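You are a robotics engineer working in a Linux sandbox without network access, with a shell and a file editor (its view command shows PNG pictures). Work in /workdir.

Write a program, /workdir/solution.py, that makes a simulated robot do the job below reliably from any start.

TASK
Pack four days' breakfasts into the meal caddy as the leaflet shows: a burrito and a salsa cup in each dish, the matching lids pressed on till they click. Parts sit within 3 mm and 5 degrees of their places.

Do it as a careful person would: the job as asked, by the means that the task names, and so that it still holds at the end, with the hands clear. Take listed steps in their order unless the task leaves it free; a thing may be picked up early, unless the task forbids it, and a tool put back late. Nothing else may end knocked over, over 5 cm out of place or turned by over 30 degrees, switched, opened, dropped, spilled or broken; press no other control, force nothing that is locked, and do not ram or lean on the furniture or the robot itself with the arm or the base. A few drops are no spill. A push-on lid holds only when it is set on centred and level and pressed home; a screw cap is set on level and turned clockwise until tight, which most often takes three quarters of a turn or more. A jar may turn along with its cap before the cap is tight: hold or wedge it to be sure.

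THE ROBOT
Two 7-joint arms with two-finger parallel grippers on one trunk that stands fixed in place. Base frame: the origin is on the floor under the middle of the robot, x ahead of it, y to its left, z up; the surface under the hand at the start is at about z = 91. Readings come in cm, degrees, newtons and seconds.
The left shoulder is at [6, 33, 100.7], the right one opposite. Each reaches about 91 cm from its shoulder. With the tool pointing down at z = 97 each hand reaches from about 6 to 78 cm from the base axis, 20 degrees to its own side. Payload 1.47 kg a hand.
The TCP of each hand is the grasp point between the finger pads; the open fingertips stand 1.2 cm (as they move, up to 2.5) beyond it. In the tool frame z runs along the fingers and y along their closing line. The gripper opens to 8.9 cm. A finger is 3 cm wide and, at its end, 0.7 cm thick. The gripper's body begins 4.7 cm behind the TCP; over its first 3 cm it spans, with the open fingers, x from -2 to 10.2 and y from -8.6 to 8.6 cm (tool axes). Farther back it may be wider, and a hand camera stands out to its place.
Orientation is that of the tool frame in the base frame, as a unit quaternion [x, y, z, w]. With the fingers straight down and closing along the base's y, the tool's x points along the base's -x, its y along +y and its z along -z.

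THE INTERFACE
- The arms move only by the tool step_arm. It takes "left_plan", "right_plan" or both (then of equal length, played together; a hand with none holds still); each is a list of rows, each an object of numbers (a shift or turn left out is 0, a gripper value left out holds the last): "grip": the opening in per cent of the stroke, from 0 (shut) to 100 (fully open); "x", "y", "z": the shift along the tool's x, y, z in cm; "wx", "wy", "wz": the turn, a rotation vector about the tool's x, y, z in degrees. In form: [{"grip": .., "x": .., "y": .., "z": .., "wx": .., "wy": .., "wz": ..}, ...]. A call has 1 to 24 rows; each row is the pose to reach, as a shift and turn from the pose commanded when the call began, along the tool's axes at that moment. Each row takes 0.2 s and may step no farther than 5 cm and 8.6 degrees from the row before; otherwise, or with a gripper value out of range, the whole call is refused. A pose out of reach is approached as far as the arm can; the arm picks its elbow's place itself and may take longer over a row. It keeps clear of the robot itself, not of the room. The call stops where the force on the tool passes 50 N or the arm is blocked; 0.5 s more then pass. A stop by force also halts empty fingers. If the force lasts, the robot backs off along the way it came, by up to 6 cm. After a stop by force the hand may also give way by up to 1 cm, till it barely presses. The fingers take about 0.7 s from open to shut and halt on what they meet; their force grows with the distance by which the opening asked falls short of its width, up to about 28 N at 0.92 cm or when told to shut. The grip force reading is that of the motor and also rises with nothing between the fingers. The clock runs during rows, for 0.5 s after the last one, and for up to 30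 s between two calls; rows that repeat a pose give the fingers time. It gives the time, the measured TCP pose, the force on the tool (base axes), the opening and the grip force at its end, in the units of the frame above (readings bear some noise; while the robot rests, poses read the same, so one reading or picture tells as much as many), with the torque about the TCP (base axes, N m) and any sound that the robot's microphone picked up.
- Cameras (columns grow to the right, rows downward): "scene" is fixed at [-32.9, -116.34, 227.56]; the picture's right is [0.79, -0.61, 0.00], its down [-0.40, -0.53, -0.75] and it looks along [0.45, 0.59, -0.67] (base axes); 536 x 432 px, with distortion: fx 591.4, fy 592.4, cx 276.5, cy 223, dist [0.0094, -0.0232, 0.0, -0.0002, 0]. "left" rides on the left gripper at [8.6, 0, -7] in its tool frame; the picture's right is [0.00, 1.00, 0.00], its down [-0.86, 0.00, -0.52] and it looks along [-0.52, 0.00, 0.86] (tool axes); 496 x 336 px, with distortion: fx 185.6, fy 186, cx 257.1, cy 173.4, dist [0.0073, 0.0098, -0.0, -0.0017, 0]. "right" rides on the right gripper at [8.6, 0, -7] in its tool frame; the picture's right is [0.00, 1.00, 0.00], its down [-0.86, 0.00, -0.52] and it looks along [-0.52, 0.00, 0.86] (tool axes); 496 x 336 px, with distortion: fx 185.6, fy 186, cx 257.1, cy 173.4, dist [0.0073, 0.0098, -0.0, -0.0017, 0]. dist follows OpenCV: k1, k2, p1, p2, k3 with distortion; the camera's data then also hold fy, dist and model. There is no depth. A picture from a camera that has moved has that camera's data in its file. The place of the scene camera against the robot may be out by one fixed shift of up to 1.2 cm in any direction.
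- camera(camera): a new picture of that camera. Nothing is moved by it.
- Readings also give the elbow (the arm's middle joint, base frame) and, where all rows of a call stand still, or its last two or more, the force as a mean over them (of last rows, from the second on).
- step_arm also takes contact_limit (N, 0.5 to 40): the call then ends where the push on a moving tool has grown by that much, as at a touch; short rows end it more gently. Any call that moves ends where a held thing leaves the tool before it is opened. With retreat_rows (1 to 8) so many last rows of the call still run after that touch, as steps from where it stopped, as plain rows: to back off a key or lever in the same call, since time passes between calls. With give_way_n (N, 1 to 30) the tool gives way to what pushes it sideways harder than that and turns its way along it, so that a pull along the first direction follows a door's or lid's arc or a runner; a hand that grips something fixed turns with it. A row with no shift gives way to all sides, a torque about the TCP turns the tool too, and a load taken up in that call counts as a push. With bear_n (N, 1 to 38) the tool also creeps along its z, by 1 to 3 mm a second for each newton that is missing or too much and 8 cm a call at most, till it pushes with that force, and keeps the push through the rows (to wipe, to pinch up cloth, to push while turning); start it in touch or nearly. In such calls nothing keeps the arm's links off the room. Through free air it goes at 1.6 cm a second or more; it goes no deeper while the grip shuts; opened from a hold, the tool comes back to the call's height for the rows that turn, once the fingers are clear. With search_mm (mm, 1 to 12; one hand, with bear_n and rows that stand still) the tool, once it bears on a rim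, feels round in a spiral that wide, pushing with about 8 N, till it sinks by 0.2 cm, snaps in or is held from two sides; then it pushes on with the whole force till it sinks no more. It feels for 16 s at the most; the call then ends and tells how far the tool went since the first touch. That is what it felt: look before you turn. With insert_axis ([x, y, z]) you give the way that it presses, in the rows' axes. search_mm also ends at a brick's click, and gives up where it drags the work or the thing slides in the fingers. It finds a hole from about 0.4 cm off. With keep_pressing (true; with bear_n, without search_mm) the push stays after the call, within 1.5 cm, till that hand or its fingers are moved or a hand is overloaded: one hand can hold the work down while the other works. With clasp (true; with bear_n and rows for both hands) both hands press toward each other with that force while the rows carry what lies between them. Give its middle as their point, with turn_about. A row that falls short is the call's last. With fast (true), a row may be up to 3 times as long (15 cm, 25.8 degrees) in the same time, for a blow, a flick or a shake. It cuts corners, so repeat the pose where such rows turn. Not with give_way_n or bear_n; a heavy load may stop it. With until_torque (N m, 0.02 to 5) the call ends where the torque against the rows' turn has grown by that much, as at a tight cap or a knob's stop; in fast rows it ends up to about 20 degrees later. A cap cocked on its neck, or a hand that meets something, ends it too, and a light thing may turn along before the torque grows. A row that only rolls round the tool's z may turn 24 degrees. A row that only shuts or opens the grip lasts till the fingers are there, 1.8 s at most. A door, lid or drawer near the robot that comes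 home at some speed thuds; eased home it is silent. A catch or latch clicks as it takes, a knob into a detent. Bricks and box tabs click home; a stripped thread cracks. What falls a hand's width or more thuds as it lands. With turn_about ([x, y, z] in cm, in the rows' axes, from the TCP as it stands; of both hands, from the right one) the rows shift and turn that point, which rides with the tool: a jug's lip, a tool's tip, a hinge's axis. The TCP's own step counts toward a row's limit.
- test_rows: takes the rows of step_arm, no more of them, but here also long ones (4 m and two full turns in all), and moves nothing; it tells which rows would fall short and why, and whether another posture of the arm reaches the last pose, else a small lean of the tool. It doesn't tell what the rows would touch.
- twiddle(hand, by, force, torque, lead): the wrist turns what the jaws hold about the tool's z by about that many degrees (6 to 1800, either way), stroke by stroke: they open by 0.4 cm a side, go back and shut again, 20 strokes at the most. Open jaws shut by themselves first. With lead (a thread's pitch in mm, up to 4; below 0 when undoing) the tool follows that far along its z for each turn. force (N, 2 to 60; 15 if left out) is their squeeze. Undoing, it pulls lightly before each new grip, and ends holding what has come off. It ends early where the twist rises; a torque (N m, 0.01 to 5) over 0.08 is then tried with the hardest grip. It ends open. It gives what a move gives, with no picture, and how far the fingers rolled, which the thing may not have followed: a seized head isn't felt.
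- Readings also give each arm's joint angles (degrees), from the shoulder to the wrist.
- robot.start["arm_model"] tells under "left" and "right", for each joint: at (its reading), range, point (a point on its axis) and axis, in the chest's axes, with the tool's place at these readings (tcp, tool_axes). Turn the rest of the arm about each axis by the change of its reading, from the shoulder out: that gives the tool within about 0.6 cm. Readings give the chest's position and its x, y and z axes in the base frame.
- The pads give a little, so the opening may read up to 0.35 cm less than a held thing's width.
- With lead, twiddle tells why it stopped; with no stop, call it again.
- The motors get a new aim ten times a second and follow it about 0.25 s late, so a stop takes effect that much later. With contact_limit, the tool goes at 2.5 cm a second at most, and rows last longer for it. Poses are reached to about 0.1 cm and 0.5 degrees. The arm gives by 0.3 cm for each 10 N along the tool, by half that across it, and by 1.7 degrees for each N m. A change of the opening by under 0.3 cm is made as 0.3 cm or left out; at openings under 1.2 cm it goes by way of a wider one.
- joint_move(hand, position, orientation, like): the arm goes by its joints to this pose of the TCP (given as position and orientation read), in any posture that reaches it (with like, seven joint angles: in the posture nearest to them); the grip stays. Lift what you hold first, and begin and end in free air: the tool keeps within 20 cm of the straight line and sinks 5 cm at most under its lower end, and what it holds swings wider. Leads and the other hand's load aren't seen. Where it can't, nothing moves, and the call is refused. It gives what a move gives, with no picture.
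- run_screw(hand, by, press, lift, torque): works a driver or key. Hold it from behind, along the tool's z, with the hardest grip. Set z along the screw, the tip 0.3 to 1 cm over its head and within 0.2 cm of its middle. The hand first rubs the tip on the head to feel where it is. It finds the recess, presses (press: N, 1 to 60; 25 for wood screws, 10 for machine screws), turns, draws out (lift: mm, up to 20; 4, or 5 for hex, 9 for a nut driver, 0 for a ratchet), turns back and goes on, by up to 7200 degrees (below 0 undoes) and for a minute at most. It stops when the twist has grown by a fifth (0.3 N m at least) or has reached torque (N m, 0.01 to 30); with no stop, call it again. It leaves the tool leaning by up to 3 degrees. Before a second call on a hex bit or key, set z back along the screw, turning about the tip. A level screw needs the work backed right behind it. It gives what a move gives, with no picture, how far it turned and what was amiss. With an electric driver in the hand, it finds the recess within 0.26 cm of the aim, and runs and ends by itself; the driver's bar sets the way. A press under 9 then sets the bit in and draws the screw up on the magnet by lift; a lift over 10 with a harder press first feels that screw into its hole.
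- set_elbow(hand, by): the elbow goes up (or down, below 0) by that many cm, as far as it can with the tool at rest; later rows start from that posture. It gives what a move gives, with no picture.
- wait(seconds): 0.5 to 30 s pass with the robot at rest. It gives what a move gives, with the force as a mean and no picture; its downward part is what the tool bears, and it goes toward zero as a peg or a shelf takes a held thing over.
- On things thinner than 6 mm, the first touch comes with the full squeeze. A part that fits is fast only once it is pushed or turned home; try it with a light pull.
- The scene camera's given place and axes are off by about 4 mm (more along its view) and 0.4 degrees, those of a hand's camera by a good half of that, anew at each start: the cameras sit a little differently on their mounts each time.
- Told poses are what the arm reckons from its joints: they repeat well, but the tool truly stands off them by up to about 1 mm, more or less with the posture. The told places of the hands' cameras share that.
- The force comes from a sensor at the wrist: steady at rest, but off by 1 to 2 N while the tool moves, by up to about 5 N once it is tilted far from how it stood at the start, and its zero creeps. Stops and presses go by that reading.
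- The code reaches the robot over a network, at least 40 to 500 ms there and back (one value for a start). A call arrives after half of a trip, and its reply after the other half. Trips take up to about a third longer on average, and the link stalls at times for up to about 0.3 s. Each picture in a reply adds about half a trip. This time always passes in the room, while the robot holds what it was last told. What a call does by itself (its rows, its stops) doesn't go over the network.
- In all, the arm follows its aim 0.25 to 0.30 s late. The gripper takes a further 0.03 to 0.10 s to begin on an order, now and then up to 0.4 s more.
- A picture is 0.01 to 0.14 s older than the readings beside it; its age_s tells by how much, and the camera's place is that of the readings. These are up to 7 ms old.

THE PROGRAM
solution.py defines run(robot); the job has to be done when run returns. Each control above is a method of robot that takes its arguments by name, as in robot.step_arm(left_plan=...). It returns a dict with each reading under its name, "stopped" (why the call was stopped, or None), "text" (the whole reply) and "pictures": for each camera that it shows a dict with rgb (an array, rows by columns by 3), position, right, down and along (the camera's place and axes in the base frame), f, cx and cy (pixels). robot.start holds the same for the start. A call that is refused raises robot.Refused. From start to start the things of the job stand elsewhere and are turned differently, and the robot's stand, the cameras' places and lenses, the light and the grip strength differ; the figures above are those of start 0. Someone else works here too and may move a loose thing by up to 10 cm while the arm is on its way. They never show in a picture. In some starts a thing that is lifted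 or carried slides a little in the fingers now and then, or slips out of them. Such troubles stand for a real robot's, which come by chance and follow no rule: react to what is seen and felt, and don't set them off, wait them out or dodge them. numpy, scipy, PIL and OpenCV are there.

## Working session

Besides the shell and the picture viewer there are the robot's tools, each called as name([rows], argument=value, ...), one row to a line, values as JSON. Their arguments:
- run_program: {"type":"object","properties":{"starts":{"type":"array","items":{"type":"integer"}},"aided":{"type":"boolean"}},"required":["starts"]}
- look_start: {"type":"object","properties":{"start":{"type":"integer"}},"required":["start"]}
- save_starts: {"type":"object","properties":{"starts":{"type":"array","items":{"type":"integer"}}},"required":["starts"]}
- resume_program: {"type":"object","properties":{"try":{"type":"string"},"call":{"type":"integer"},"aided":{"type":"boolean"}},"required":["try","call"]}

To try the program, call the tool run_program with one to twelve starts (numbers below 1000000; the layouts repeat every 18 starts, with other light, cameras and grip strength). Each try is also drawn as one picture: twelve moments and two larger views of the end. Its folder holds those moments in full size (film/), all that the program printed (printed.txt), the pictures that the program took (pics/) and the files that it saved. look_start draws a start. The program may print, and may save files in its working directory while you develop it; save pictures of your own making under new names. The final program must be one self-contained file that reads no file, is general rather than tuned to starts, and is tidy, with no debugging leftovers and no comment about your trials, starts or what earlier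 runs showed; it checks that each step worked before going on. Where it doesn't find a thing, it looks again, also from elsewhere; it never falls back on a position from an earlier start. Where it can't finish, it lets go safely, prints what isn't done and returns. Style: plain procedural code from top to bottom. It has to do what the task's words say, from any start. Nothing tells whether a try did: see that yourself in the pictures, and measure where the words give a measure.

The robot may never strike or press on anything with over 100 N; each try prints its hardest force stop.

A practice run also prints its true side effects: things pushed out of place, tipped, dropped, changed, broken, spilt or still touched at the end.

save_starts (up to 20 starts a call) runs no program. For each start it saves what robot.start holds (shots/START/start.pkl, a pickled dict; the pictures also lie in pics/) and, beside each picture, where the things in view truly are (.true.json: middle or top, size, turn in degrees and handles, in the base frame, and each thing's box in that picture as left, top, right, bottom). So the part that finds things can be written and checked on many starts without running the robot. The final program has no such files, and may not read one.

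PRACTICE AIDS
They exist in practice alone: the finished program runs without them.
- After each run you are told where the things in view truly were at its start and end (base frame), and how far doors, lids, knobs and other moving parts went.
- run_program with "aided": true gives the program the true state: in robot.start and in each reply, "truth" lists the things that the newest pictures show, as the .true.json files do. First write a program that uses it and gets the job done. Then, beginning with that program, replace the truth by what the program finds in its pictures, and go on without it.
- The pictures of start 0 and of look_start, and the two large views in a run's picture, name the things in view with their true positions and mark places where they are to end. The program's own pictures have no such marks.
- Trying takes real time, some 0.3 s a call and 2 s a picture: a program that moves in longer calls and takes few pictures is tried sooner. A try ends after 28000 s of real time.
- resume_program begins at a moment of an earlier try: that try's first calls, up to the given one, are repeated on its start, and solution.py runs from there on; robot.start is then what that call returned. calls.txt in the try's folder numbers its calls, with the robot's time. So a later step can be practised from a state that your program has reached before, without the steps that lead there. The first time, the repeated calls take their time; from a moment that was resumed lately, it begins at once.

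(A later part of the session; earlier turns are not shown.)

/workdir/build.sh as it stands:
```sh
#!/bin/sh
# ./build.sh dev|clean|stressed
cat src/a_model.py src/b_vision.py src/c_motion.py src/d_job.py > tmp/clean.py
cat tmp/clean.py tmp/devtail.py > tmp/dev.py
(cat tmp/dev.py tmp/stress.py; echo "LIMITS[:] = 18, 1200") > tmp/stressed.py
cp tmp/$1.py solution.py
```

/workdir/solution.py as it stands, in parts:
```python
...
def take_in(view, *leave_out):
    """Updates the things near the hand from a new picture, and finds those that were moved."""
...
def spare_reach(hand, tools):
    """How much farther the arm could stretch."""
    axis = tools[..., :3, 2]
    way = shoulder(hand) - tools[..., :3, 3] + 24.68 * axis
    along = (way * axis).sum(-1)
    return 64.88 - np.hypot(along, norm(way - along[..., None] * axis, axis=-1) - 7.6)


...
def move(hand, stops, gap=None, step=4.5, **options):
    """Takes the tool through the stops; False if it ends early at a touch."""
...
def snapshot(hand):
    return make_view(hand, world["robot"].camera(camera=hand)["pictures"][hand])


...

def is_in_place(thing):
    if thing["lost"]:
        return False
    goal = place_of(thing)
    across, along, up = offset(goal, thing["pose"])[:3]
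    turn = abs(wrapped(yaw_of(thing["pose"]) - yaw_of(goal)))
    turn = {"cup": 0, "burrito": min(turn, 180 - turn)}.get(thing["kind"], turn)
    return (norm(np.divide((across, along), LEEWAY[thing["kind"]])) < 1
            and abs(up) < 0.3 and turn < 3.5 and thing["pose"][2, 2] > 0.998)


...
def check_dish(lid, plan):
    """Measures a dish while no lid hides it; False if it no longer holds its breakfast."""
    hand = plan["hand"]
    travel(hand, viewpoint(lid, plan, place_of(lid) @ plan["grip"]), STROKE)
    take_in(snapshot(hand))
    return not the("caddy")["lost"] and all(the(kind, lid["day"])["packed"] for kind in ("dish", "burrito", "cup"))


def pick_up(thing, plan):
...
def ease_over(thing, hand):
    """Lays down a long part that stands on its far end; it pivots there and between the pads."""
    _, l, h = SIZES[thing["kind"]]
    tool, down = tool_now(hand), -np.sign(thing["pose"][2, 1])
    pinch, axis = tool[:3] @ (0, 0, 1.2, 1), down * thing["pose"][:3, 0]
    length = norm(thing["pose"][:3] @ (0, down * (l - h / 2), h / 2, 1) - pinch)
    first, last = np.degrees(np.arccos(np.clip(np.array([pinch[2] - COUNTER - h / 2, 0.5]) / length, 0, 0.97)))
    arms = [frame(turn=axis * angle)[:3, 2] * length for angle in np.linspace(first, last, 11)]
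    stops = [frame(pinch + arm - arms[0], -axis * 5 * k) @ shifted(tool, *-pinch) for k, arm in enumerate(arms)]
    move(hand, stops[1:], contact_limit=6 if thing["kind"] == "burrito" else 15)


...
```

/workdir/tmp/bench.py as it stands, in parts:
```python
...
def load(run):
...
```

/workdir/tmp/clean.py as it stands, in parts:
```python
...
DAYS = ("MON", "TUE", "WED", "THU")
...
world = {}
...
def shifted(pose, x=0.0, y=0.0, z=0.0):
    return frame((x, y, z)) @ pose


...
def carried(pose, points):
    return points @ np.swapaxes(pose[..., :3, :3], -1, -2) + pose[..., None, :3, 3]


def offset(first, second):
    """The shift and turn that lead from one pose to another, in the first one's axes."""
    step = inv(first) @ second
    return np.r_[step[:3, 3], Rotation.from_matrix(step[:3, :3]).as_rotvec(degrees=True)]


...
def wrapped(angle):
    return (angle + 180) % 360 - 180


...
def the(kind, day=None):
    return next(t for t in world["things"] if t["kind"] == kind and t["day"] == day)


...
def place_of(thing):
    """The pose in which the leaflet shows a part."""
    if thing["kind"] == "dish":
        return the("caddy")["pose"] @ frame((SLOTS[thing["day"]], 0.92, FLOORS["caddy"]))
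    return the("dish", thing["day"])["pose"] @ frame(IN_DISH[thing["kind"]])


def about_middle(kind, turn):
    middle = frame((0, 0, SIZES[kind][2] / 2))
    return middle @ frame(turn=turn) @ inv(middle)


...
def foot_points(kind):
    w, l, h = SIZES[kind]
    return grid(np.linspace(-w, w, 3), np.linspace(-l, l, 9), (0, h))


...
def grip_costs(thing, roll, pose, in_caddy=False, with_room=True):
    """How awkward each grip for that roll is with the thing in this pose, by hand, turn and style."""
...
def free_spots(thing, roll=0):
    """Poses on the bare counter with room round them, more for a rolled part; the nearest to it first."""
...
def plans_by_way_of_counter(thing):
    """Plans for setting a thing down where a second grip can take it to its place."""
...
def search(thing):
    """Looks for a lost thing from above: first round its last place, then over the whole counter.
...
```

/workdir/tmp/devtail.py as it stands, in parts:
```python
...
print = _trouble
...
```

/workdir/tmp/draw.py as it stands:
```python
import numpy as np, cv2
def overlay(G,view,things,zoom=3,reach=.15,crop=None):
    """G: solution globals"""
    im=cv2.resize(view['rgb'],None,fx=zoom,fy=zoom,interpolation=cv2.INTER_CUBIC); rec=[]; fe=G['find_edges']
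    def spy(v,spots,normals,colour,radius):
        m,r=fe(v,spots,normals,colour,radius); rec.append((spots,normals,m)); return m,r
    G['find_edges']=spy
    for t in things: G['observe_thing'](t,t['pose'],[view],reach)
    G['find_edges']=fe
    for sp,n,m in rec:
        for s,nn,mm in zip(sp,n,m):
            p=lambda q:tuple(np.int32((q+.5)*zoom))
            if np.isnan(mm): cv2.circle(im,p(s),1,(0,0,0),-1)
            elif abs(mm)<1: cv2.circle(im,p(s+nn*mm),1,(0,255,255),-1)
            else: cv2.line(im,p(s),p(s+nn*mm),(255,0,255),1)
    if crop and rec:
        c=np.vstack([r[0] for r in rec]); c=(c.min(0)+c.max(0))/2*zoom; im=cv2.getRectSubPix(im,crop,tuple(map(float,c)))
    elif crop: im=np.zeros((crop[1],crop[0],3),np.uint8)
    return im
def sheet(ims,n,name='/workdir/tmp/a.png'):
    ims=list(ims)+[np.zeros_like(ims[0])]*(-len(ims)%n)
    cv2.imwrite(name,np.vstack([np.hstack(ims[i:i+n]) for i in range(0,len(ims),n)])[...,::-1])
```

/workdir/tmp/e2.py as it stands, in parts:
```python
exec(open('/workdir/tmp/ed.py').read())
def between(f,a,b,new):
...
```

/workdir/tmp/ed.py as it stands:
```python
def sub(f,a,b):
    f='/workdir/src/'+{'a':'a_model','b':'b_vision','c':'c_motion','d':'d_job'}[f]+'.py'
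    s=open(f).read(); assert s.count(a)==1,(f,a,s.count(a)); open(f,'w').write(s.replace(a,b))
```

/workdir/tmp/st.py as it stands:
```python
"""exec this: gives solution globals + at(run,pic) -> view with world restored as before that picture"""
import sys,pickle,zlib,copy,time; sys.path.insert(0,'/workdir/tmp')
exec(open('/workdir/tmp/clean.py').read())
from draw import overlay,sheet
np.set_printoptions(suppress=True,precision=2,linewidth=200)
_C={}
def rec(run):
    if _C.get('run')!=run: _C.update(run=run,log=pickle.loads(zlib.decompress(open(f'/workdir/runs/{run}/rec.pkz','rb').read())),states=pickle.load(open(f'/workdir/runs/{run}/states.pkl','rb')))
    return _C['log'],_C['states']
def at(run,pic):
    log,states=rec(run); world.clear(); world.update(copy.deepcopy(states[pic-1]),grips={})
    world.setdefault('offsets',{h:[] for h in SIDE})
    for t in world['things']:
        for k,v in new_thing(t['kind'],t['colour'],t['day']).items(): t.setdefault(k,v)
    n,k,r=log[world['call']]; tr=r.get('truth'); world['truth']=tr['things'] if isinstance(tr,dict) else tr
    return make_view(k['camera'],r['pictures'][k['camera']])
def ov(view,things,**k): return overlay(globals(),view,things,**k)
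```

```bash
cd /workdir && cat tmp/devtail.py | head -120; cat tmp/replay.py; ls runs/018*/states.pkl
```

```text
# ---- development logging
import pickle, time, traceback, zlib
np.set_printoptions(suppress=True, precision=2, linewidth=200)
_run = run
_D = {}; LIMITS = [9, 1000]
def _P(*a): print('%6.1f' % world['reading']['time_s'], *a, file=_D['out'], flush=True)
def _pp(T): return 'None' if T is None else '(%.2f %.2f %.2f y%.1f t%.1f)' % (*T[:2, 3], T[2, 3] - 91, yaw_of(T), np.degrees(np.arccos(np.clip(T[2, 2], -1, 1))))
def _wrap(name, after, before=None):
    f = globals().get(name)
    if f is None: return
    def g(*a, **k):
        b = before(*a) if before else None; _D['fits'] = _D.get('fits', [])[-40:]; n = _D['n'] = _D.get('n', 0)
        r = f(*a, **k)
        try: after(r, b, ' '.join(_D['fits'][len(_D['fits']) - min(_D['n'] - n, 6):]), *a)
        except Exception as e: _P('logerr', name, repr(e))
        return r
    globals()[name] = g
def _fit(r, b, f, *a): _D['fits'].append('%.2f' % r[1]); _D['n'] += 1
def _tr(t):
    tr = _D.get('truth')
    if not tr or t['pose'] is None: return ''
    c = carried(t['pose'], np.array([[0, 0, SIZES[t['kind']][2] / 2]]))[0]
    x = [x for x in tr if x['name'].split()[-1] == t['kind'] and norm(x['centre'] - c) < 4]
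    return 'est-true %s dyaw %.1f tilt %s' % (c - x[0]['centre'], 0 if t['kind'] == 'cup' else wrapped(2 * (yaw_of(t['pose']) - x[0]['yaw'] - 90)) / 2 if t['kind'] == 'burrito' else wrapped(yaw_of(t['pose']) - x[0]['yaw']), x[0]['tilt']) if x else ''
_wrap('fit', _fit)
_wrap('find', lambda r, b, f, t, *a: _P('find', name_of(t), r, _pp(t['pose']), f, 's%.2f' % t['sense'], _tr(t)))
_wrap('find_fallen', lambda r, b, f, t, *a: _P('FALLEN', name_of(t), r, _pp(t['pose']), f, _tr(t)))
_wrap('follow', lambda r, b, f, t, v: (apart(b, t['pose']) > .25 or apart(b, v['tool']) < 4.2 and t['kind'] != 'caddy' or t['kind'] == 'caddy' and apart(b, t['pose']) > .1) and _P('  follow', name_of(t), offset(b, t['pose'])[[0, 1, 5]], f, _tr(t)), lambda t, v: t['pose'])
_wrap('doubt', lambda r, b, f, t, v: r > .5 and _P('  DOUBT', name_of(t), '%.2f' % r))
_wrap('fit_in_fingers', lambda r, b, f, t, v: _P('  fingers', None if r is None else offset(v['tool'] @ world['in hand'], r @ world['bias'])[[0, 1, 2, 3, 5]], f))
_wrap('follow_held', lambda r, b, f, t, v: _P('  held', 'SLID %s' % offset(b, world['in hand'])[1:4] if b is not world['in hand'] else '', _tr(t)), lambda *a: world['in hand'])
_wrap('put_down', lambda r, b, f, t, p: _P('  put', name_of(t), 'LOST' * bool(t['lost']), offset(place_of(t), t['pose'])[[0, 1, 2, 5]], f[-4:], _tr(t)))
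_wrap('choose_plan', lambda r, b, f, t: _P('PLAN', name_of(t), 'try', t['tries'], r['hand'], 'cost %.1f' % r['cost'], 'take', _pp(t['pose'] @ r['grip']), 'put', _pp(goal_of(t, r) @ r['grip']), 'RELAY' * (r['spot'] is not None), r['roll'] or ''))
_wrap('in_reach', lambda r, b, f, h, s: r or _P('  UNREACHABLE', _D['last']['text'][:260], world['reading'][h + '_joint angles']))
_wrap('set_gap', lambda r, b, f, h, *g: _P('  gap %.2f -> %.2f' % (g[-1], r[0]), world['reading'][h + '_grip_force'], 'N'))
_wrap('lower', lambda r, b, f, t, p, tool: _P('  lower', np.round(r, 2), 'touch' if world['reading']['stopped'] else 'free', offset(tool, tool_now(p['hand']))))
_wrap('way_out', lambda r, b, f, t: r.any() and _P('WAYOUT', name_of(t), _pp(t['pose']), r))
_wrap('slide_free', lambda r, b, f, t: r and _P('SLIDE', name_of(t)))
_wrap('tip_upright', lambda r, b, f, t, p: _P('TIPPED', name_of(t), p['roll']))
_wrap('ease_over', lambda r, b, f, t, h: _P('  eased', world['reading']['stopped'], _pp(b), _pp(tool_now(h))), lambda t, h: tool_now(h))
_wrap('find_roll', lambda r, b, f, t, v: _P('  roll', roll_of('burrito', t['pose']), _tr(t)))
_wrap('press', lambda r, b, f, t: _P('  press', r))
_wrap('survey', lambda r, b, f: _P('leaflet', np.array(world['leaflet']), *[offset(world['told mount'][h], world['mount'][h]) for h in SIDE]))
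def _trouble(*a, **k):
    if not k: _P('TROUBLE', *a); _D['troubles'] = _D.get('troubles', 0) + 1
    __builtins__['print'](*a, **k) if isinstance(__builtins__, dict) else __builtins__.print(*a, **k)
print = _trouble
class _Abort(Exception): pass
class _Rec:
    def __init__(s, robot): s.r = robot; s.start = robot.start; s.Refused = robot.Refused; s.log = [robot.start]; s.n = 0
    def __getattr__(s, name):
        def g(**k):
            if _D.get('troubles', 0) > LIMITS[0] or world['reading']['time_s'] > LIMITS[1]: raise _Abort()
            try: r = getattr(s.r, name)(**k)
            except s.Refused as e: s.log.append((name, k, str(e))); _P('REFUSED', name, str(e)[:200]); raise
            s.log.append((name, k, r)); _D['last'] = r
            if r.get('truth'): _D['truth'] = r['truth']['things'] if isinstance(r['truth'], dict) else r['truth']
            if name == 'camera': s.n += 1; _P('  pic', s.n, 'call', len(s.log) - 1)
            if r.get('heard'): _P('  HEARD', r['heard'])
            return r
        return g
def run(robot, out=None):
    _D['out'] = out or open('out.txt', 'w'); rec = _Rec(robot)
    try: _run(rec)
    except _Abort: print('DEV ABORT')
    finally:
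        if out is None: open('rec.pkz', 'wb').write(zlib.compress(pickle.dumps(rec.log), 1))
"""replay.py run code maxpics : replays recorded replies, dumps world state at each picture to runs/<run>/states.pkl"""
import sys,pickle,zlib,copy,io
run,code,mx=sys.argv[1],sys.argv[2],int(sys.argv[3])
G={}; exec(open(code).read(),G)
log=pickle.loads(zlib.decompress(open(f'/workdir/runs/{run}/rec.pkz','rb').read())); states=[]
class R:
    start=log[0]; i=0
    class Refused(Exception): pass
    def __getattr__(s,name):
        def g(**k):
            R.i+=1; n,kk,r=log[R.i]
            if n!=name: print('diverged',R.i); raise SystemExit
            if name=='camera':
                w=G['world']; states.append(copy.deepcopy({k:v for k,v in w.items() if k not in('robot','grips','reading')})|{'reading':{k:v for k,v in w['reading'].items() if k!='pictures'},'call':R.i})
                for t in states[-1]['things']: t.pop('faces')
                if len(states)>=mx: raise SystemExit
            if isinstance(r,str): raise R.Refused(r)
            return r
        return g
try: G['run'](R(),io.StringIO())
finally: pickle.dump(states,open(f'/workdir/runs/{run}/states.pkl','wb'))
runs/018_start54/states.pkl
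```

```bash
cd /workdir && (for r in 018_start57 018_start61 018_start71; do timeout 500 python tmp/replay.py $r runs/$r/solution.py 999 >/dev/null 2>&1; done &) ; cat tmp/drops.py; python tmp/drops.py 2>&1 | head -50; python tmp/story.py runs/018_start61 | head -60
```

```text
"""drops.py runs... : truth after each drop; crops -> tmp/a.png"""
import re
exec(open('/workdir/tmp/st.py').read())
ims=[]
for run in sys.argv[1:]:
    run=run.split('/')[-1]
    log=pickle.loads(zlib.decompress(open(f'/workdir/runs/{run}/rec.pkz','rb').read())); L=open(f'/workdir/runs/{run}/out.txt').read().split('\n')
    for i,l in enumerate(L):
        m=re.search(r'TROUBLE (\w+) (\w+): (test drop|it slipped)',l)
        if not m: continue
        p=[re.search(r'pic (\d+) call (\d+)',q) for q in L[i:] if ' pic ' in q]
        if not p: continue
        n,k,r=log[int(p[0][2])]; v=r['pictures'][k['camera']]; tr=r.get('truth') or []
        c=[x for x in tr if x['name'].endswith(m[2]) and (m[2] in('cup','burrito') or x['name'].startswith(COLOURS[DAYS.index(m[1])]))]
        x=min(c,key=lambda x:norm(np.array(x['centre'][:2])-v['position'][:2])) if c else None
        f=[q for q in L[i:] if ('find %s %s True'%(m[1],m[2]) in q or 'FALLEN %s %s True'%(m[1],m[2]) in q)]
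        print(run[-2:],l.split()[0],m[1],m[2],'pic',p[0][1],x and (x['centre'],x['yaw'],x['tilt']),'|',re.search(r'\(.*?\)',f[0])[0] if f else None)
        if x is None or x['tilt']>8 or not f: ims.append(cv2.putText(v['rgb'][30:290,130:380].copy(),run[-2:]+' '+m[1]+' '+m[2],(2,14),0,.5,(255,0,255),2))
if ims: sheet(ims,5)
018_start61
  THU dish: 35 Pl1 put=0 e0.1
  THU burrito: 64 Pl33R180 90 !the arm fell short! 91 !the arm fell short! r-180 F[z4 t180=180 e0.1] 105 Pr28R-180 r-180 eased(stop) TIP r0 F[z-0 t0=0 e0.1] 144 Pr1 r0 put=0 e0.2
  THU cup: 171 Pr32R180 TIP F[z1 t80=78 e0.1] 211 Pr10 put=0 e0.1
```

```bash
cd /workdir && grep -h "slipped" runs/01[027]*/out.txt | wc -l; grep "slipped" runs/01[027]*/out.txt | sed 's/out.txt//' ; python tmp/drops.py runs/010* runs/012* runs/017* 2>&1 | head -30; tmp/lg 018_start61 60 95 "follow\|pic" | head -30
```

```text
11
runs/010_start20/: 444.1 TROUBLE MON lid: it slipped out of the fingers
runs/010_start29/: 135.1 TROUBLE WED dish: it slipped out of the fingers
runs/012_start46/: 568.8 TROUBLE THU lid: it slipped out of the fingers
runs/012_start50/: 228.4 TROUBLE THU burrito: it slipped out of the fingers
runs/017_start54/: 324.0 TROUBLE MON cup: it slipped out of the fingers
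runs/017_start55/:  42.4 TROUBLE TUE dish: it slipped out of the fingers
runs/017_start59/:  62.3 TROUBLE TUE dish: it slipped out of the fingers
runs/017_start63/: 229.0 TROUBLE WED burrito: it slipped out of the fingers
runs/017_start65/: 279.4 TROUBLE MON cup: it slipped out of the fingers
runs/017_start70/: 202.9 TROUBLE WED burrito: it slipped out of the fingers
runs/017_start71/: 141.5 TROUBLE MON burrito: it slipped out of the fingers
20 444.1 MON lid pic 80 ([66.4, -34.8, 92.7], -97.0, 0) | (66.29 -34.80 0.00 y-96.8 t0.0)
29 135.1 WED dish pic 24 ([67.2, 45.5, 92.1], -118.0, 0) | (67.11 45.54 -0.00 y-118.1 t0.0)
46 568.8 THU lid pic 89 None | (58.46 -39.92 -0.00 y-68.7 t0.0)
50 228.4 THU burrito pic 42 ([54.7, -10.1, 94.4], -5.0, 0) | (54.51 -10.10 1.60 y-95.4 t0.0)
54 324.0 MON cup pic 57 ([51.1, -8.8, 94.3], -117.0, 0) | (39.69 -22.06 0.00 y0.5 t0.0)
55 42.4 TUE dish pic 9 ([50.6, 7.7, 93.8], -92.0, 11) | (50.74 7.70 1.69 y-92.5 t10.7)
59 62.3 TUE dish pic 13 ([64.7, 7.6, 95.5], -85.0, 0) | (64.54 7.54 3.39 y-85.0 t0.6)
63 229.0 WED burrito pic 42 ([55.9, 12.0, 94.4], -1.0, 0) | (56.47 7.78 2.40 y-91.4 t1.6)
65 279.4 MON cup pic 51 ([62.0, -11.3, 94.3], -85.0, 0) | (41.55 -15.44 4.29 y-8.6 t85.4)
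70 202.9 WED burrito pic 35 ([41.1, 49.8, 93.2], 7.0, 0) | (41.04 49.81 0.40 y-83.3 t0.0)
71 141.5 MON burrito pic 28 ([43.2, 39.5, 93.2], 6.0, 0) | (43.15 39.48 0.40 y-84.2 t0.0)
 61.9 put THU dish [0 .01 0 .23] .63 e [0 .1 0 ] dyaw .2 tilt 0
 64.2 PLAN THU burrito try 1 left cost 33.0 take (45.76 36.01 3.91 y179.0 t141.0) put (69.92 -12.24 9.00 y-90.0 t114.0) RELAY 180
 74.6 gap 4.20 -> 4.24 2.0 N
 76.2 gap 4.08 -> 4.24 7.8 N
 90.0 TROUBLE THU burrito: the arm fell short
 91.0 TROUBLE THU burrito: the arm fell short
 92.2 gap 5.14 -> 5.12 .0 N
```

```bash
cd /workdir && cat > tmp/q.py <<'E'
import pickle,zlib,sys,numpy as np
log=pickle.loads(zlib.decompress(open(f'/workdir/runs/{sys.argv[1]}/rec.pkz','rb').read()))
t0,t1=float(sys.argv[2]),float(sys.argv[3]); t=0
for i,(n,k,r) in enumerate(log[1:],1):
    if isinstance(r,dict): t=r.get('time_s',t)
    if t0<=t<=t1:
        if isinstance(r,str): print(i,n,r[:200]); continue
        h='left' if 'left_plan' in k or k.get('hand')=='left' else 'right'
        if n=='camera': print(i,n); continue
        if n=='test_rows': print(i,n,len(k[h+'_plan']),r['text'][:200]); continue
        print(i,t,n,h,len(k.get(h+'_plan',[])),r[h+'_position'],r[h+'_joint angles'],r[h+'_wrist_force'],r['stopped'],{a:b for a,b in r.items() if 'reach' in a})
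E
python tmp/q.py 018_start61 64 93
```

```text
33 64.2 step_arm left 4 [50.22, -1.44, 107.97] [17.8, -1.3, 26.9, 108.9, -26.6, 52.4, 57.6] [-0.6, -1.5, 0.7] None {}
34 camera
35 test_rows 7 every row is in reach
36 70.2 step_arm left 9 [45.7, 35.96, 99.89] [10.4, -40.4, -18.7, 161.8, -19.2, 19.2, 6.8] [-1.4, -1.6, 0.6] None {}
37 camera
38 73.2 step_arm left 10 [45.86, 36.02, 94.93] [8.4, -32.7, -19.7, 166.7, -20.8, 6.4, 7.1] [-1.1, -1.2, 0.8] None {}
39 74.6 step_arm left 2 [45.86, 36.0, 95.06] [8.4, -32.8, -19.6, 166.6, -20.8, 6.4, 7.1] [-1.0, -1.4, 3.0] None {}
40 76.2 step_arm left 2 [45.8, 35.97, 94.92] [7.7, -32.7, -18.8, 166.8, -21.1, 6.2, 7.5] [-1.2, -1.5, 0.7] None {}
41 77.5 step_arm left 3 [45.8, 36.04, 100.02] [10.7, -40.5, -19.1, 161.6, -18.5, 19.3, 5.8] [-1.3, -1.3, -0.1] None {}
42 83.0 step_arm left 22 [69.83, -12.31, 105.04] [13.5, 50.0, 18.3, 55.1, 55.6, 58.5, 88.6] [1.6, 2.0, -1.3] None {}
43 87.2 step_arm left 24 [69.92, -12.27, 99.3] [12.6, 52.5, 19.5, 59.4, 57.7, 55.1, 82.0] [1.8, 2.2, 0.0] stopped in row 18 (left hand): the force on the tool changed by as much as was asked; the commanded pose now lies on the row's line, as far along as the tool got {}
44 90.0 step_arm left 10 [69.89, -8.66, 96.24] [25.1, 68.1, 1.0, 19.0, 25.7, 80.4, 113.7] [0.8, 1.3, -1.0] None {'left hand out of reach, approached as far as the arm can': 'row 8 (row 8: the arm is stretched; short by 0.4 cm and 3.0 degrees)'}
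45 91.0 step_arm left 1 [69.71, -8.57, 97.05] [25.0, 65.9, 1.2, 21.8, 25.7, 79.9, 113.5] [1.2, 1.0, -1.5] None {'left hand out of reach, approached as far as the arm can': 'row 1 (row 1: the arm is stretched; short by 1.8 cm and 0.0 degrees)'}
46 92.2 step_arm left 1 [69.72, -8.55, 97.16] [25.0, 65.7, 1.3, 21.9, 25.6, 79.9, 113.5] [1.3, 1.1, -0.5] None {}
```

```bash
cd /workdir && sleep 200; ls runs/018*/states.pkl; ./build.sh dev; cat > tmp/t8.py <<'E'
exec(open('/workdir/tmp/st.py').read())
for run,pic in [a.split(':') for a in sys.argv[1:]]:
    log,states=rec(run); pic=int(pic) if int(pic)>0 else len(states)+int(pic)
    at(run,pic)
    for kind in ('dish','lid','burrito','cup'):
        c=[t for t in world['things'] if t['kind']==kind and not t['packed'] and not t['lost']]
        if not c: continue
        t=c[0]; true=t['pose']; t['dropped']=True
        for roll in (180,90)[:2-(kind=='cup')]:
            t['pose']=true@about_middle(kind,(0,roll,0)); t['pose']=shifted(t['pose'],z=true[2,3]-carried(t['pose'],foot_points(kind))[:,2].min())
            t0=time.time(); ps=sorted(plans_by_way_of_counter(t),key=lambda p:p['cost'])
            print(run,pic,kind,roll,'spots',len(free_spots(t,roll)),len(free_spots(t)),'take %.0f'%grip_costs(t,roll,t['pose']).min(),'costs',[round(min(p['cost'],999)) for p in ps[:3]],'%.0fs'%(time.time()-t0),flush=True)
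        t['pose']=true
E
python tmp/t8.py 018_start54:7 017_start54:-20 017_start57:-20 017_start57:35
```

```text
runs/018_start54/states.pkl
runs/018_start57/states.pkl
runs/018_start61/states.pkl
runs/018_start71/states.pkl
018_start54 7 dish 180 spots 4 24 take 9 costs [38, 38, 999] 2s
018_start54 7 dish 90 spots 4 24 take 0 costs [28, 30, 38] 2s
018_start54 7 lid 180 spots 6 28 take 2 costs [33, 35, 39] 2s
018_start54 7 lid 90 spots 6 28 take 0 costs [36, 37, 59] 2s
018_start54 7 burrito 180 spots 24 96 take 4 costs [32, 32, 32] 2s
018_start54 7 burrito 90 spots 24 96 take 0 costs [34, 35, 35] 2s
018_start54 7 cup 180 spots 170 77 take 2 costs [35, 35, 35] 8s
017_start54 63 lid 180 spots 104 570 take 2 costs [29, 29, 29] 6s
017_start54 63 lid 90 spots 104 570 take 0 costs [31, 31, 31] 5s
017_start57 62 lid 180 spots 226 828 take 2 costs [27, 27, 27] 11s
017_start57 62 lid 90 spots 226 828 take 0 costs [28, 29, 29] 9s
017_start57 35 lid 180 spots 124 434 take 2 costs [28, 28, 29] 7s
017_start57 35 lid 90 spots 124 434 take 0 costs [31, 31, 31] 5s
017_start57 35 burrito 180 spots 412 1018 take 13 costs [37, 37, 37] 13s
017_start57 35 burrito 90 spots 412 1018 take 0 costs [31, 31, 31] 19s
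017_start57 35 cup 180 spots 740 176 take 2 costs [32, 32, 33] 23s
```

```bash
cd /workdir && cat > tmp/t9.py <<'E'
import glob,re
exec(open('/workdir/tmp/st.py').read())
A={'burrito':[],'cup':[],'dish':[]}
for d in sorted(glob.glob('/workdir/runs/017*')):
    run=d.split('/')[-1]; states=pickle.load(open(d+'/states.pkl','rb')); L=open(d+'/out.txt').read().split('\n')
    for i,l in enumerate(L):
        m=re.search(r'PLAN (\w+) lid',l)
        if not m or 'RELAY' in l: continue
        p=next((int(re.search(r'pic (\d+)',q)[1]) for q in L[i:] if ' pic ' in q),None)
        if p is None or p>=len(states): continue
        world.clear(); world.update(states[p])
        for k in A:
            t=the(k,DAYS.index(m[1])); o=offset(place_of(t),t['pose']); A[k].append(np.r_[o[:2],wrapped(2*o[5])/2*(k!='cup')])
            if norm(o[:2])>.22: print(run,p,k,o)
for k,v in A.items(): v=np.array(v); print(k,len(v),v.mean(0),v.std(0),np.abs(v).max(0))
E
python tmp/t9.py
```

```text
017_start59 70 burrito [ 0.21 -0.27 -0.    0.    0.    1.34]
017_start61 80 burrito [ 0.18 -0.16 -0.    0.   -0.    1.19]
017_start63 90 burrito [-0.18 -0.23  0.    0.   -0.    0.68]
017_start63 101 burrito [-0.14 -0.26  0.    0.   -0.    0.86]
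017_start63 114 burrito [-0.14 -0.26  0.    0.   -0.    0.86]
burrito 48 [ 0.03 -0.07  0.42] [0.08 0.09 0.97] [0.21 0.27 2.62]
cup 48 [-0.   -0.03  0.  ] [0.06 0.05 0.  ] [0.15 0.12 0.  ]
dish 48 [ 0.02  0.   -0.11] [0.06 0.06 0.26] [0.12 0.17 0.58]
```

```bash
cd /workdir && cp -r src tmp/src018 && cat > tmp/e3.py <<'E'
exec(open('/workdir/tmp/ed.py').read())
sub('d','''    move(hand, stops[1:], contact_limit=6 if thing["kind"] == "burrito" else 15)''',
'''    move(hand, [stop for stop in stops[1:] if spare_reach(hand, stop) > 0.5],
         contact_limit=6 if thing["kind"] == "burrito" else 15)''')
sub('d','def is_in_place(thing):','def is_in_place(thing, leniency=1.0):')
sub('d','''LEEWAY[thing["kind"]])) < 1
''','''LEEWAY[thing["kind"]])) < leniency
''')
sub('d','''    take_in(snapshot(hand))
    return not''','''    take_in(snapshot(hand))
    for part in (the("burrito", lid["day"]), the("cup", lid["day"])):
        part["packed"] = part["packed"] and is_in_place(part, 1.6)
    return not''')
E
python tmp/e3.py && ./build.sh stressed && python -m py_compile solution.py
```

```text
(no output)
```

```bash
cd /workdir && python - <<'E'
exec(open('/workdir/tmp/ed.py').read())
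sub('d','turn < 3.5 and','turn < 3.5 * leniency and')
E
./build.sh stressed && python -m py_compile solution.py
```

```text
(no output)
```

run_program(starts=[72,73,75,76,77,78,79,81], aided=true)

```text
start 72: the program ran to its end; ended at 746 s after 501 calls; force stops 0; side effects: none; picture: runs/019_start72/film.png
truly, at the start (base frame, cm): meal caddy middle [43.2, 4.0, 93.2], turned -88.0 degrees; red burrito dish middle [58.7, 44.3, 92.1], turned -89.0 degrees; yellow burrito dish middle [57.8, 29.1, 92.1], turned -95.0 degrees; green burrito dish middle [66.4, 56.6, 92.1], turned 90.0 degrees; blue burrito dish middle [58.0, 37.2, 92.1], turned -90.0 degrees; chilled burrito middle [37.3, 56.6, 93.2], turned 6.0 degrees; chilled burrito middle [37.7, 49.3, 93.2], turned 2.0 degrees; chilled burrito middle [38.2, 42.0, 93.2], turned 5.0 degrees; chilled burrito middle [38.7, 34.7, 93.2], turned 3.0 degrees; red salsa cup middle [33.3, -28.4, 92.7], turned -171.0 degrees; green salsa cup middle [32.9, -36.9, 92.7], turned -164.0 degrees; red salsa cup middle [37.9, -52.3, 92.7], turned 163.0 degrees; green salsa cup middle [39.9, -20.0, 92.7], turned 151.0 degrees; red dome lid middle [49.9, -31.9, 92.7], turned -84.0 degrees; yellow dome lid middle [59.1, -51.2, 92.7], turned -89.0 degrees; green dome lid middle [62.3, -22.9, 92.7], turned -91.0 degrees
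truly, at the end (base frame, cm): meal caddy middle [43.2, 4.0, 93.2], turned -88.0 degrees; red burrito dish middle [43.8, 17.0, 93.3], turned -88.0 degrees; yellow burrito dish middle [44.2, 8.3, 93.3], turned -88.0 degrees; green burrito dish middle [44.4, -0.3, 93.3], turned -88.0 degrees; blue burrito dish middle [44.7, -8.9, 93.3], turned -88.0 degrees; chilled burrito middle [41.2, -0.4, 94.4], turned 0.0 degrees; chilled burrito middle [41.2, 16.9, 94.4], turned 3.0 degrees; chilled burrito middle [41.6, 8.3, 94.4], turned 2.0 degrees; chilled burrito middle [42.1, -9.0, 94.4], turned 2.0 degrees; red salsa cup middle [50.2, 17.3, 94.3], turned -111.0 degrees; green salsa cup middle [51.2, -8.6, 94.3], turned -114.0 degrees; red salsa cup middle [51.0, 0.0, 94.3], turned -159.0 degrees; green salsa cup middle [50.8, 8.4, 94.3], turned -128.0 degrees; red dome lid middle [43.8, 17.0, 95.6], turned -88.0 degrees; yellow dome lid middle [44.2, 8.3, 95.5], turned -88.0 degrees; green dome lid middle [44.4, -0.3, 95.5], turned -88.0 degrees
TUE burrito: test drop
TUE cup: test drop
THU cup: test drop
MON cup: test drop
WED lid: test drop
All four breakfasts are packed and their lids clicked.

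start 73: the program ran to its end; ended at 987 s after 533 calls; force stops 0; side effects: none; picture: runs/019_start73/film.png
truly, at the start (base frame, cm): meal caddy middle [61.5, -2.3, 93.2], turned -92.0 degrees; red burrito dish middle [71.0, 42.5, 92.1], turned -100.0 degrees; yellow burrito dish middle [71.0, 24.6, 92.1], turned -94.0 degrees; green burrito dish middle [68.1, 55.4, 92.1], turned 121.0 degrees; blue burrito dish middle [67.9, 32.7, 92.1], turned -88.0 degrees; chilled burrito middle [46.2, 51.9, 93.2], turned 9.0 degrees; chilled burrito middle [47.1, 44.6, 93.2], turned 5.0 degrees; chilled burrito middle [48.0, 37.4, 93.2], turned 8.0 degrees; chilled burrito middle [48.9, 30.1, 93.2], turned 6.0 degrees; red salsa cup middle [39.1, -25.5, 92.7], turned 173.0 degrees; green salsa cup middle [43.0, -43.0, 92.7], turned 135.0 degrees; red salsa cup middle [46.8, -32.2, 92.7], turned -32.0 degrees; green salsa cup middle [52.8, -55.8, 92.7], turned -132.0 degrees; red dome lid middle [64.4, -37.0, 92.7], turned -91.0 degrees; yellow dome lid middle [69.8, -54.5, 92.7], turned -85.0 degrees; green dome lid middle [63.3, -26.8, 92.7], turned -87.0 degrees
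truly, at the end (base frame, cm): meal caddy middle [61.5, -2.2, 93.2], turned -91.0 degrees; red burrito dish middle [62.8, 10.7, 93.3], turned -92.0 degrees; yellow burrito dish middle [62.6, 2.0, 93.3], turned -91.0 degrees; green burrito dish middle [62.4, -6.5, 93.3], turned -91.0 degrees; blue burrito dish middle [62.2, -15.1, 93.3], turned -91.0 degrees; chilled burrito middle [60.1, 10.7, 94.4], turned -1.0 degrees; chilled burrito middle [59.6, -6.5, 94.4], turned -1.0 degrees; chilled burrito middle [59.9, 1.9, 94.4], turned -1.0 degrees; chilled burrito middle [59.5, -15.1, 94.4], turned -1.0 degrees; red salsa cup middle [69.3, 10.5, 94.3], turned -143.0 degrees; green salsa cup middle [69.1, 1.8, 94.3], turned 179.0 degrees; red salsa cup middle [68.8, -6.7, 94.3], turned -2.0 degrees; green salsa cup middle [68.7, -15.1, 94.3], turned 120.0 degrees; red dome lid middle [62.8, 10.7, 95.5], turned -92.0 degrees; yellow dome lid middle [62.7, 2.0, 95.6], turned -91.0 degrees; green dome lid middle [62.4, -6.5, 95.6], turned -91.0 degrees
WED dish: test drop
TUE burrito: test drop
THU burrito: test drop
THU burrito: it slipped out of the fingers
THU burrito: it slipped out of the fingers
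THU cup: test drop
All four breakfasts are packed and their lids clicked.

start 75: the program ran to its end; ended at 138 s after 73 calls; force stops 0; side effects: none; picture: runs/019_start75/film.png
truly, at the start (base frame, cm): meal caddy middle [47.4, -7.4, 93.2], turned -84.0 degrees; red burrito dish middle [66.2, 38.6, 92.1], turned 86.0 degrees; yellow burrito dish middle [62.1, 19.3, 92.1], turned -94.0 degrees; green burrito dish middle [57.1, 50.1, 92.1], turned 78.0 degrees; blue burrito dish middle [56.1, 29.1, 92.1], turned -86.0 degrees; chilled burrito middle [37.6, 42.1, 93.2], turned 0.0 degrees; chilled burrito middle [37.3, 34.8, 93.2], turned -4.0 degrees; chilled burrito middle [37.0, 27.5, 93.2], turned -1.0 degrees; chilled burrito middle [36.7, 20.2, 93.2], turned -3.0 degrees; red salsa cup middle [38.0, -32.8, 92.7], turned -43.0 degrees; green salsa cup middle [36.9, -47.5, 92.7], turned -94.0 degrees; red salsa cup middle [29.2, -8.8, 92.7], turned 97.0 degrees; green salsa cup middle [37.4, -55.5, 92.7], turned -35.0 degrees; red dome lid middle [56.3, -41.2, 92.7], turned -87.0 degrees; yellow dome lid middle [57.3, -63.5, 92.7], turned 96.0 degrees; green dome lid middle [57.5, -32.5, 92.7], turned -90.0 degrees
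truly, at the end (base frame, cm): meal caddy middle [47.4, -7.4, 93.2], turned -84.0 degrees; red burrito dish middle [47.1, 5.5, 93.3], turned -84.0 degrees; yellow burrito dish middle [47.9, -2.9, 93.3], turned -84.0 degrees; green burrito dish middle [57.1, 50.1, 92.1], turned 78.0 degrees; blue burrito dish middle [56.1, 29.1, 92.1], turned -86.0 degrees; chilled burrito middle [37.6, 42.1, 93.2], turned 0.0 degrees; chilled burrito middle [37.3, 34.8, 93.2], turned -4.0 degrees; chilled burrito middle [37.0, 27.5, 93.2], turned -1.0 degrees; chilled burrito middle [36.7, 20.2, 93.2], turned -3.0 degrees; red salsa cup middle [38.0, -32.8, 92.7], turned -43.0 degrees; green salsa cup middle [36.9, -47.5, 92.7], turned -94.0 degrees; red salsa cup middle [29.2, -8.8, 92.7], turned 97.0 degrees; green salsa cup middle [37.4, -55.5, 92.7], turned -35.0 degrees; red dome lid middle [56.3, -41.2, 92.7], turned -87.0 degrees; yellow dome lid middle [57.3, -63.5, 92.7], turned 96.0 degrees; green dome lid middle [57.5, -32.5, 92.7], turned -90.0 degrees
MON dish: no grip can reach it
MON dish: no grip can reach it
MON dish: no grip can reach it
MON dish: no grip can reach it
MON dish: no grip can reach it
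MON dish: no grip can reach it
MON dish: no grip can reach it
MON dish: no grip can reach it
MON dish: no grip can reach it
MON dish: no grip can reach it
MON dish: no grip can reach it
MON dish: no grip can reach it
MON dish: no grip can reach it
MON dish: no grip can reach it
MON dish: no grip can reach it
MON dish: no grip can reach it
MON dish: no grip can reach it
MON dish: no grip can reach it
MON dish: no grip can reach it
DEV ABORT

start 76: the program ran to its end; ended at 1204 s after 604 calls; force stops 0; side effects: prep burrito is still touched; picture: runs/019_start76/film.png
truly, at the start (base frame, cm): meal caddy middle [54.5, 9.7, 93.2], turned -175.0 degrees; red burrito dish middle [67.2, 50.3, 92.1], turned -88.0 degrees; yellow burrito dish middle [65.3, 29.6, 92.1], turned -98.0 degrees; green burrito dish middle [66.1, 64.0, 92.1], turned 60.0 degrees; blue burrito dish middle [67.7, 40.9, 92.1], turned -94.0 degrees; chilled burrito middle [46.8, 54.8, 93.2], turned 0.0 degrees; chilled burrito middle [46.6, 47.5, 93.2], turned -4.0 degrees; chilled burrito middle [46.4, 40.2, 93.2], turned -1.0 degrees; chilled burrito middle [46.2, 32.9, 93.2], turned -3.0 degrees; red salsa cup middle [49.7, -22.1, 92.7], turned 177.0 degrees; green salsa cup middle [45.6, -29.0, 92.7], turned -56.0 degrees; red salsa cup middle [45.9, -51.2, 92.7], turned -104.0 degrees; green salsa cup middle [53.5, -31.0, 92.7], turned -80.0 degrees; red dome lid middle [73.4, -26.3, 92.7], turned -95.0 degrees; yellow dome lid middle [61.5, -45.5, 92.7], turned -103.0 degrees; green dome lid middle [64.5, -15.7, 92.7], turned -88.0 degrees
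truly, at the end (base frame, cm): meal caddy middle [54.5, 9.7, 93.2], turned -175.0 degrees; red burrito dish middle [67.5, 9.9, 93.3], turned -175.0 degrees; yellow burrito dish middle [59.0, 9.3, 93.3], turned -175.0 degrees; green burrito dish middle [50.3, 8.4, 93.3], turned -174.0 degrees; blue burrito dish middle [41.8, 7.5, 93.3], turned -175.0 degrees; chilled burrito middle [50.1, 11.1, 94.4], turned -82.0 degrees; chilled burrito middle [67.3, 12.5, 94.4], turned -84.0 degrees; chilled burrito middle [58.8, 12.5, 94.4], turned -85.0 degrees; chilled burrito middle [41.6, 10.0, 94.4], turned -85.0 degrees; red salsa cup middle [68.0, 3.4, 94.3], turned -163.0 degrees; green salsa cup middle [42.4, 1.3, 94.3], turned -90.0 degrees; red salsa cup middle [50.8, 2.3, 94.3], turned -6.0 degrees; green salsa cup middle [60.0, 2.7, 94.3], turned -7.0 degrees; red dome lid middle [73.4, -26.3, 92.7], turned -95.0 degrees; yellow dome lid middle [61.5, -8.4, 92.7], turned 90.0 degrees; green dome lid middle [53.4, 8.7, 95.6], turned -174.0 degrees
WED dish: test drop
THU burrito: test drop
THU cup: test drop
TUE cup: test drop
THU lid: test drop
WED lid: test drop
TUE lid: test drop
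TUE lid: something is in its way
DEV ABORT

start 77: the program ran to its end; ended at 887 s after 484 calls; force stops 0; side effects: none; picture: runs/019_start77/film.png
truly, at the start (base frame, cm): meal caddy middle [60.8, -7.8, 93.2], turned -87.0 degrees; red burrito dish middle [69.7, 37.6, 92.1], turned -88.0 degrees; yellow burrito dish middle [68.0, 18.5, 92.1], turned -90.0 degrees; green burrito dish middle [73.1, 52.2, 92.1], turned 43.0 degrees; blue burrito dish middle [70.8, 26.3, 92.1], turned -92.0 degrees; chilled burrito middle [49.1, 43.0, 93.2], turned -1.0 degrees; chilled burrito middle [48.7, 35.7, 93.2], turned -5.0 degrees; chilled burrito middle [48.3, 28.5, 93.2], turned -2.0 degrees; chilled burrito middle [47.9, 21.2, 93.2], turned -4.0 degrees; red salsa cup middle [48.1, -32.8, 92.7], turned -72.0 degrees; green salsa cup middle [48.2, -41.1, 92.7], turned -145.0 degrees; red salsa cup middle [49.5, -59.9, 92.7], turned -158.0 degrees; green salsa cup middle [41.6, -59.1, 92.7], turned -3.0 degrees; red dome lid middle [77.3, -42.1, 92.7], turned -96.0 degrees; yellow dome lid middle [73.2, -59.6, 92.7], turned -92.0 degrees; green dome lid middle [70.8, -32.9, 92.7], turned -90.0 degrees
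truly, at the end (base frame, cm): meal caddy middle [60.8, -7.8, 93.2], turned -87.0 degrees; red burrito dish middle [61.0, 5.2, 93.3], turned -87.0 degrees; yellow burrito dish middle [61.6, -3.4, 93.3], turned -87.0 degrees; green burrito dish middle [62.1, -12.0, 93.3], turned -86.0 degrees; blue burrito dish middle [62.6, -20.5, 93.3], turned -87.0 degrees; chilled burrito middle [60.0, -20.7, 94.4], turned 4.0 degrees; chilled burrito middle [58.4, 5.0, 94.4], turned 4.0 degrees; chilled burrito middle [58.9, -3.2, 94.4], turned 3.0 degrees; chilled burrito middle [59.5, -12.5, 94.4], turned 4.0 degrees; red salsa cup middle [67.6, 5.5, 94.3], turned 15.0 degrees; green salsa cup middle [68.0, -2.9, 94.3], turned -7.0 degrees; red salsa cup middle [68.7, -11.5, 94.3], turned -105.0 degrees; green salsa cup middle [69.1, -20.2, 94.3], turned 58.0 degrees; red dome lid middle [61.0, 5.2, 95.5], turned -87.0 degrees; yellow dome lid middle [61.6, -3.4, 95.5], turned -87.0 degrees; green dome lid middle [62.1, -12.0, 95.5], turned -86.0 degrees
TUE dish: test drop
WED dish: it slipped out of the fingers
WED cup: test drop
THU cup: test drop
TUE cup: test drop
MON cup: test drop
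MON cup: it slipped out of the fingers
TUE lid: test drop
All four breakfasts are packed and their lids clicked.

start 78: the program ran to its end; ended at 739 s after 405 calls; force stops 0; side effects: none; picture: runs/019_start78/film.png
truly, at the start (base frame, cm): meal caddy middle [49.4, -8.2, 93.2], turned -94.0 degrees; red burrito dish middle [61.5, 35.9, 92.1], turned -91.0 degrees; yellow burrito dish middle [57.6, 19.6, 92.1], turned -87.0 degrees; green burrito dish middle [59.8, 53.7, 92.1], turned -55.0 degrees; blue burrito dish middle [58.0, 27.2, 92.1], turned -90.0 degrees; chilled burrito middle [39.4, 42.3, 93.2], turned 2.0 degrees; chilled burrito middle [39.4, 35.0, 93.2], turned -2.0 degrees; chilled burrito middle [39.4, 27.7, 93.2], turned 1.0 degrees; chilled burrito middle [39.5, 20.4, 93.2], turned -1.0 degrees; red salsa cup middle [33.2, -38.5, 92.7], turned -115.0 degrees; green salsa cup middle [43.2, -62.1, 92.7], turned 102.0 degrees; red salsa cup middle [37.6, -51.3, 92.7], turned -21.0 degrees; green salsa cup middle [31.2, -59.0, 92.7], turned 61.0 degrees; red dome lid middle [55.6, -41.4, 92.7], turned -93.0 degrees; yellow dome lid middle [61.3, -60.4, 92.7], turned -98.0 degrees; green dome lid middle [57.5, -32.5, 92.7], turned -90.0 degrees
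truly, at the end (base frame, cm): meal caddy middle [49.4, -8.2, 93.2], turned -94.0 degrees; red burrito dish middle [51.3, 4.6, 93.3], turned -93.0 degrees; yellow burrito dish middle [50.8, -4.0, 93.3], turned -94.0 degrees; green burrito dish middle [50.2, -12.5, 93.3], turned -94.0 degrees; blue burrito dish middle [49.6, -21.2, 93.3], turned -94.0 degrees; chilled burrito middle [46.9, -21.2, 94.4], turned -2.0 degrees; chilled burrito middle [48.1, -3.8, 94.4], turned -4.0 degrees; chilled burrito middle [47.6, -12.1, 94.4], turned -4.0 degrees; chilled burrito middle [48.6, 4.8, 94.4], turned -4.0 degrees; red salsa cup middle [56.7, -12.9, 94.3], turned -72.0 degrees; green salsa cup middle [56.2, -21.6, 94.3], turned 148.0 degrees; red salsa cup middle [57.8, 4.3, 94.3], turned 52.0 degrees; green salsa cup middle [57.3, -4.3, 94.3], turned 57.0 degrees; red dome lid middle [51.3, 4.6, 95.5], turned -93.0 degrees; yellow dome lid middle [50.8, -4.0, 95.5], turned -94.0 degrees; green dome lid middle [50.2, -12.5, 95.5], turned -94.0 degrees
WED dish: test drop
WED burrito: test drop
WED burrito: it slipped out of the fingers
TUE cup: test drop
All four breakfasts are packed and their lids clicked.

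start 79: the program ran to its end; ended at 639 s after 425 calls; force stops 0; side effects: none; picture: runs/019_start79/film.png
truly, at the start (base frame, cm): meal caddy middle [54.2, -1.5, 93.2], turned -100.0 degrees; red burrito dish middle [68.1, 41.5, 92.1], turned -93.0 degrees; yellow burrito dish middle [69.4, 24.7, 92.1], turned -88.0 degrees; green burrito dish middle [72.1, 52.2, 92.1], turned 103.0 degrees; blue burrito dish middle [68.0, 32.2, 92.1], turned -90.0 degrees; chilled burrito middle [49.3, 50.7, 93.2], turned 0.0 degrees; chilled burrito middle [49.1, 43.5, 93.2], turned -4.0 degrees; chilled burrito middle [48.9, 36.2, 93.2], turned -1.0 degrees; chilled burrito middle [48.7, 28.9, 93.2], turned -3.0 degrees; red salsa cup middle [49.5, -27.2, 92.7], turned -33.0 degrees; green salsa cup middle [48.5, -57.0, 92.7], turned -168.0 degrees; red salsa cup middle [52.5, -38.0, 92.7], turned 63.0 degrees; green salsa cup middle [43.7, -44.5, 92.7], turned -99.0 degrees; red dome lid middle [70.6, -37.7, 92.7], turned -87.0 degrees; yellow dome lid middle [77.8, -56.7, 92.7], turned -91.0 degrees; green dome lid middle [65.8, -28.9, 92.7], turned -85.0 degrees
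truly, at the end (base frame, cm): meal caddy middle [54.2, -1.5, 93.2], turned -100.0 degrees; red burrito dish middle [57.5, 11.0, 93.3], turned -100.0 degrees; yellow burrito dish middle [56.0, 2.5, 93.3], turned -100.0 degrees; green burrito dish middle [54.5, -5.9, 93.3], turned -100.0 degrees; blue burrito dish middle [53.0, -14.4, 93.3], turned -100.0 degrees; chilled burrito middle [53.4, 2.9, 94.4], turned -10.0 degrees; chilled burrito middle [55.0, 11.4, 94.4], turned -10.0 degrees; chilled burrito middle [51.8, -5.5, 94.4], turned -10.0 degrees; chilled burrito middle [50.3, -13.9, 94.4], turned -10.0 degrees; red salsa cup middle [63.8, 9.9, 94.3], turned -28.0 degrees; green salsa cup middle [59.3, -15.6, 94.3], turned -74.0 degrees; red salsa cup middle [60.8, -7.1, 94.3], turned 83.0 degrees; green salsa cup middle [62.5, 1.3, 94.3], turned -64.0 degrees; red dome lid middle [57.5, 11.0, 95.5], turned -100.0 degrees; yellow dome lid middle [56.0, 2.5, 95.5], turned -100.0 degrees; green dome lid middle [54.5, -5.9, 95.5], turned -100.0 degrees
WED dish: test drop
THU cup: test drop
TUE lid: test drop
THU lid: test drop
All four breakfasts are packed and their lids clicked.

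start 81: the program ran to its end; ended at 730 s after 454 calls; force stops 0; side effects: none; picture: runs/019_start81/film.png
truly, at the start (base frame, cm): meal caddy middle [57.6, 7.6, 93.2], turned -92.0 degrees; red burrito dish middle [68.4, 51.2, 92.1], turned -96.0 degrees; yellow burrito dish middle [70.8, 34.5, 92.1], turned -85.0 degrees; green burrito dish middle [61.5, 68.2, 92.1], turned -74.0 degrees; blue burrito dish middle [68.0, 42.2, 92.1], turned -90.0 degrees; chilled burrito middle [48.7, 55.7, 93.2], turned 2.0 degrees; chilled burrito middle [48.7, 48.4, 93.2], turned -2.0 degrees; chilled burrito middle [48.6, 41.1, 93.2], turned 1.0 degrees; chilled burrito middle [48.6, 33.8, 93.2], turned -1.0 degrees; red salsa cup middle [41.4, 5.4, 92.7], turned 176.0 degrees; green salsa cup middle [51.5, -26.0, 92.7], turned -16.0 degrees; red salsa cup middle [40.6, -26.2, 92.7], turned 30.0 degrees; green salsa cup middle [51.4, -46.1, 92.7], turned -31.0 degrees; red dome lid middle [70.4, -27.0, 92.7], turned -94.0 degrees; yellow dome lid middle [70.6, -44.4, 92.7], turned 96.0 degrees; green dome lid middle [66.9, -18.0, 92.7], turned 94.0 degrees
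truly, at the end (base frame, cm): meal caddy middle [57.6, 7.6, 93.2], turned -92.0 degrees; red burrito dish middle [59.0, 20.4, 93.3], turned -92.0 degrees; yellow burrito dish middle [58.8, 11.8, 93.3], turned -92.0 degrees; green burrito dish middle [58.5, 3.2, 93.3], turned -92.0 degrees; blue burrito dish middle [58.3, -5.4, 93.3], turned -92.0 degrees; chilled burrito middle [55.8, 3.2, 94.4], turned -2.0 degrees; chilled burrito middle [56.1, 11.7, 94.4], turned -2.0 degrees; chilled burrito middle [56.5, 20.6, 94.4], turned -2.0 degrees; chilled burrito middle [55.7, -5.3, 94.4], turned 0.0 degrees; red salsa cup middle [65.5, 20.1, 94.3], turned -93.0 degrees; green salsa cup middle [64.7, -5.5, 94.3], turned -1.0 degrees; red salsa cup middle [65.0, 3.0, 94.3], turned 61.0 degrees; green salsa cup middle [65.3, 11.6, 94.3], turned 29.0 degrees; red dome lid middle [59.0, 20.4, 95.5], turned -92.0 degrees; yellow dome lid middle [58.8, 11.8, 95.5], turned -92.0 degrees; green dome lid middle [58.5, 3.2, 95.5], turned -92.0 degrees
MON cup: test drop
THU cup: test drop
WED lid: test drop
All four breakfasts are packed and their lids clicked.
```

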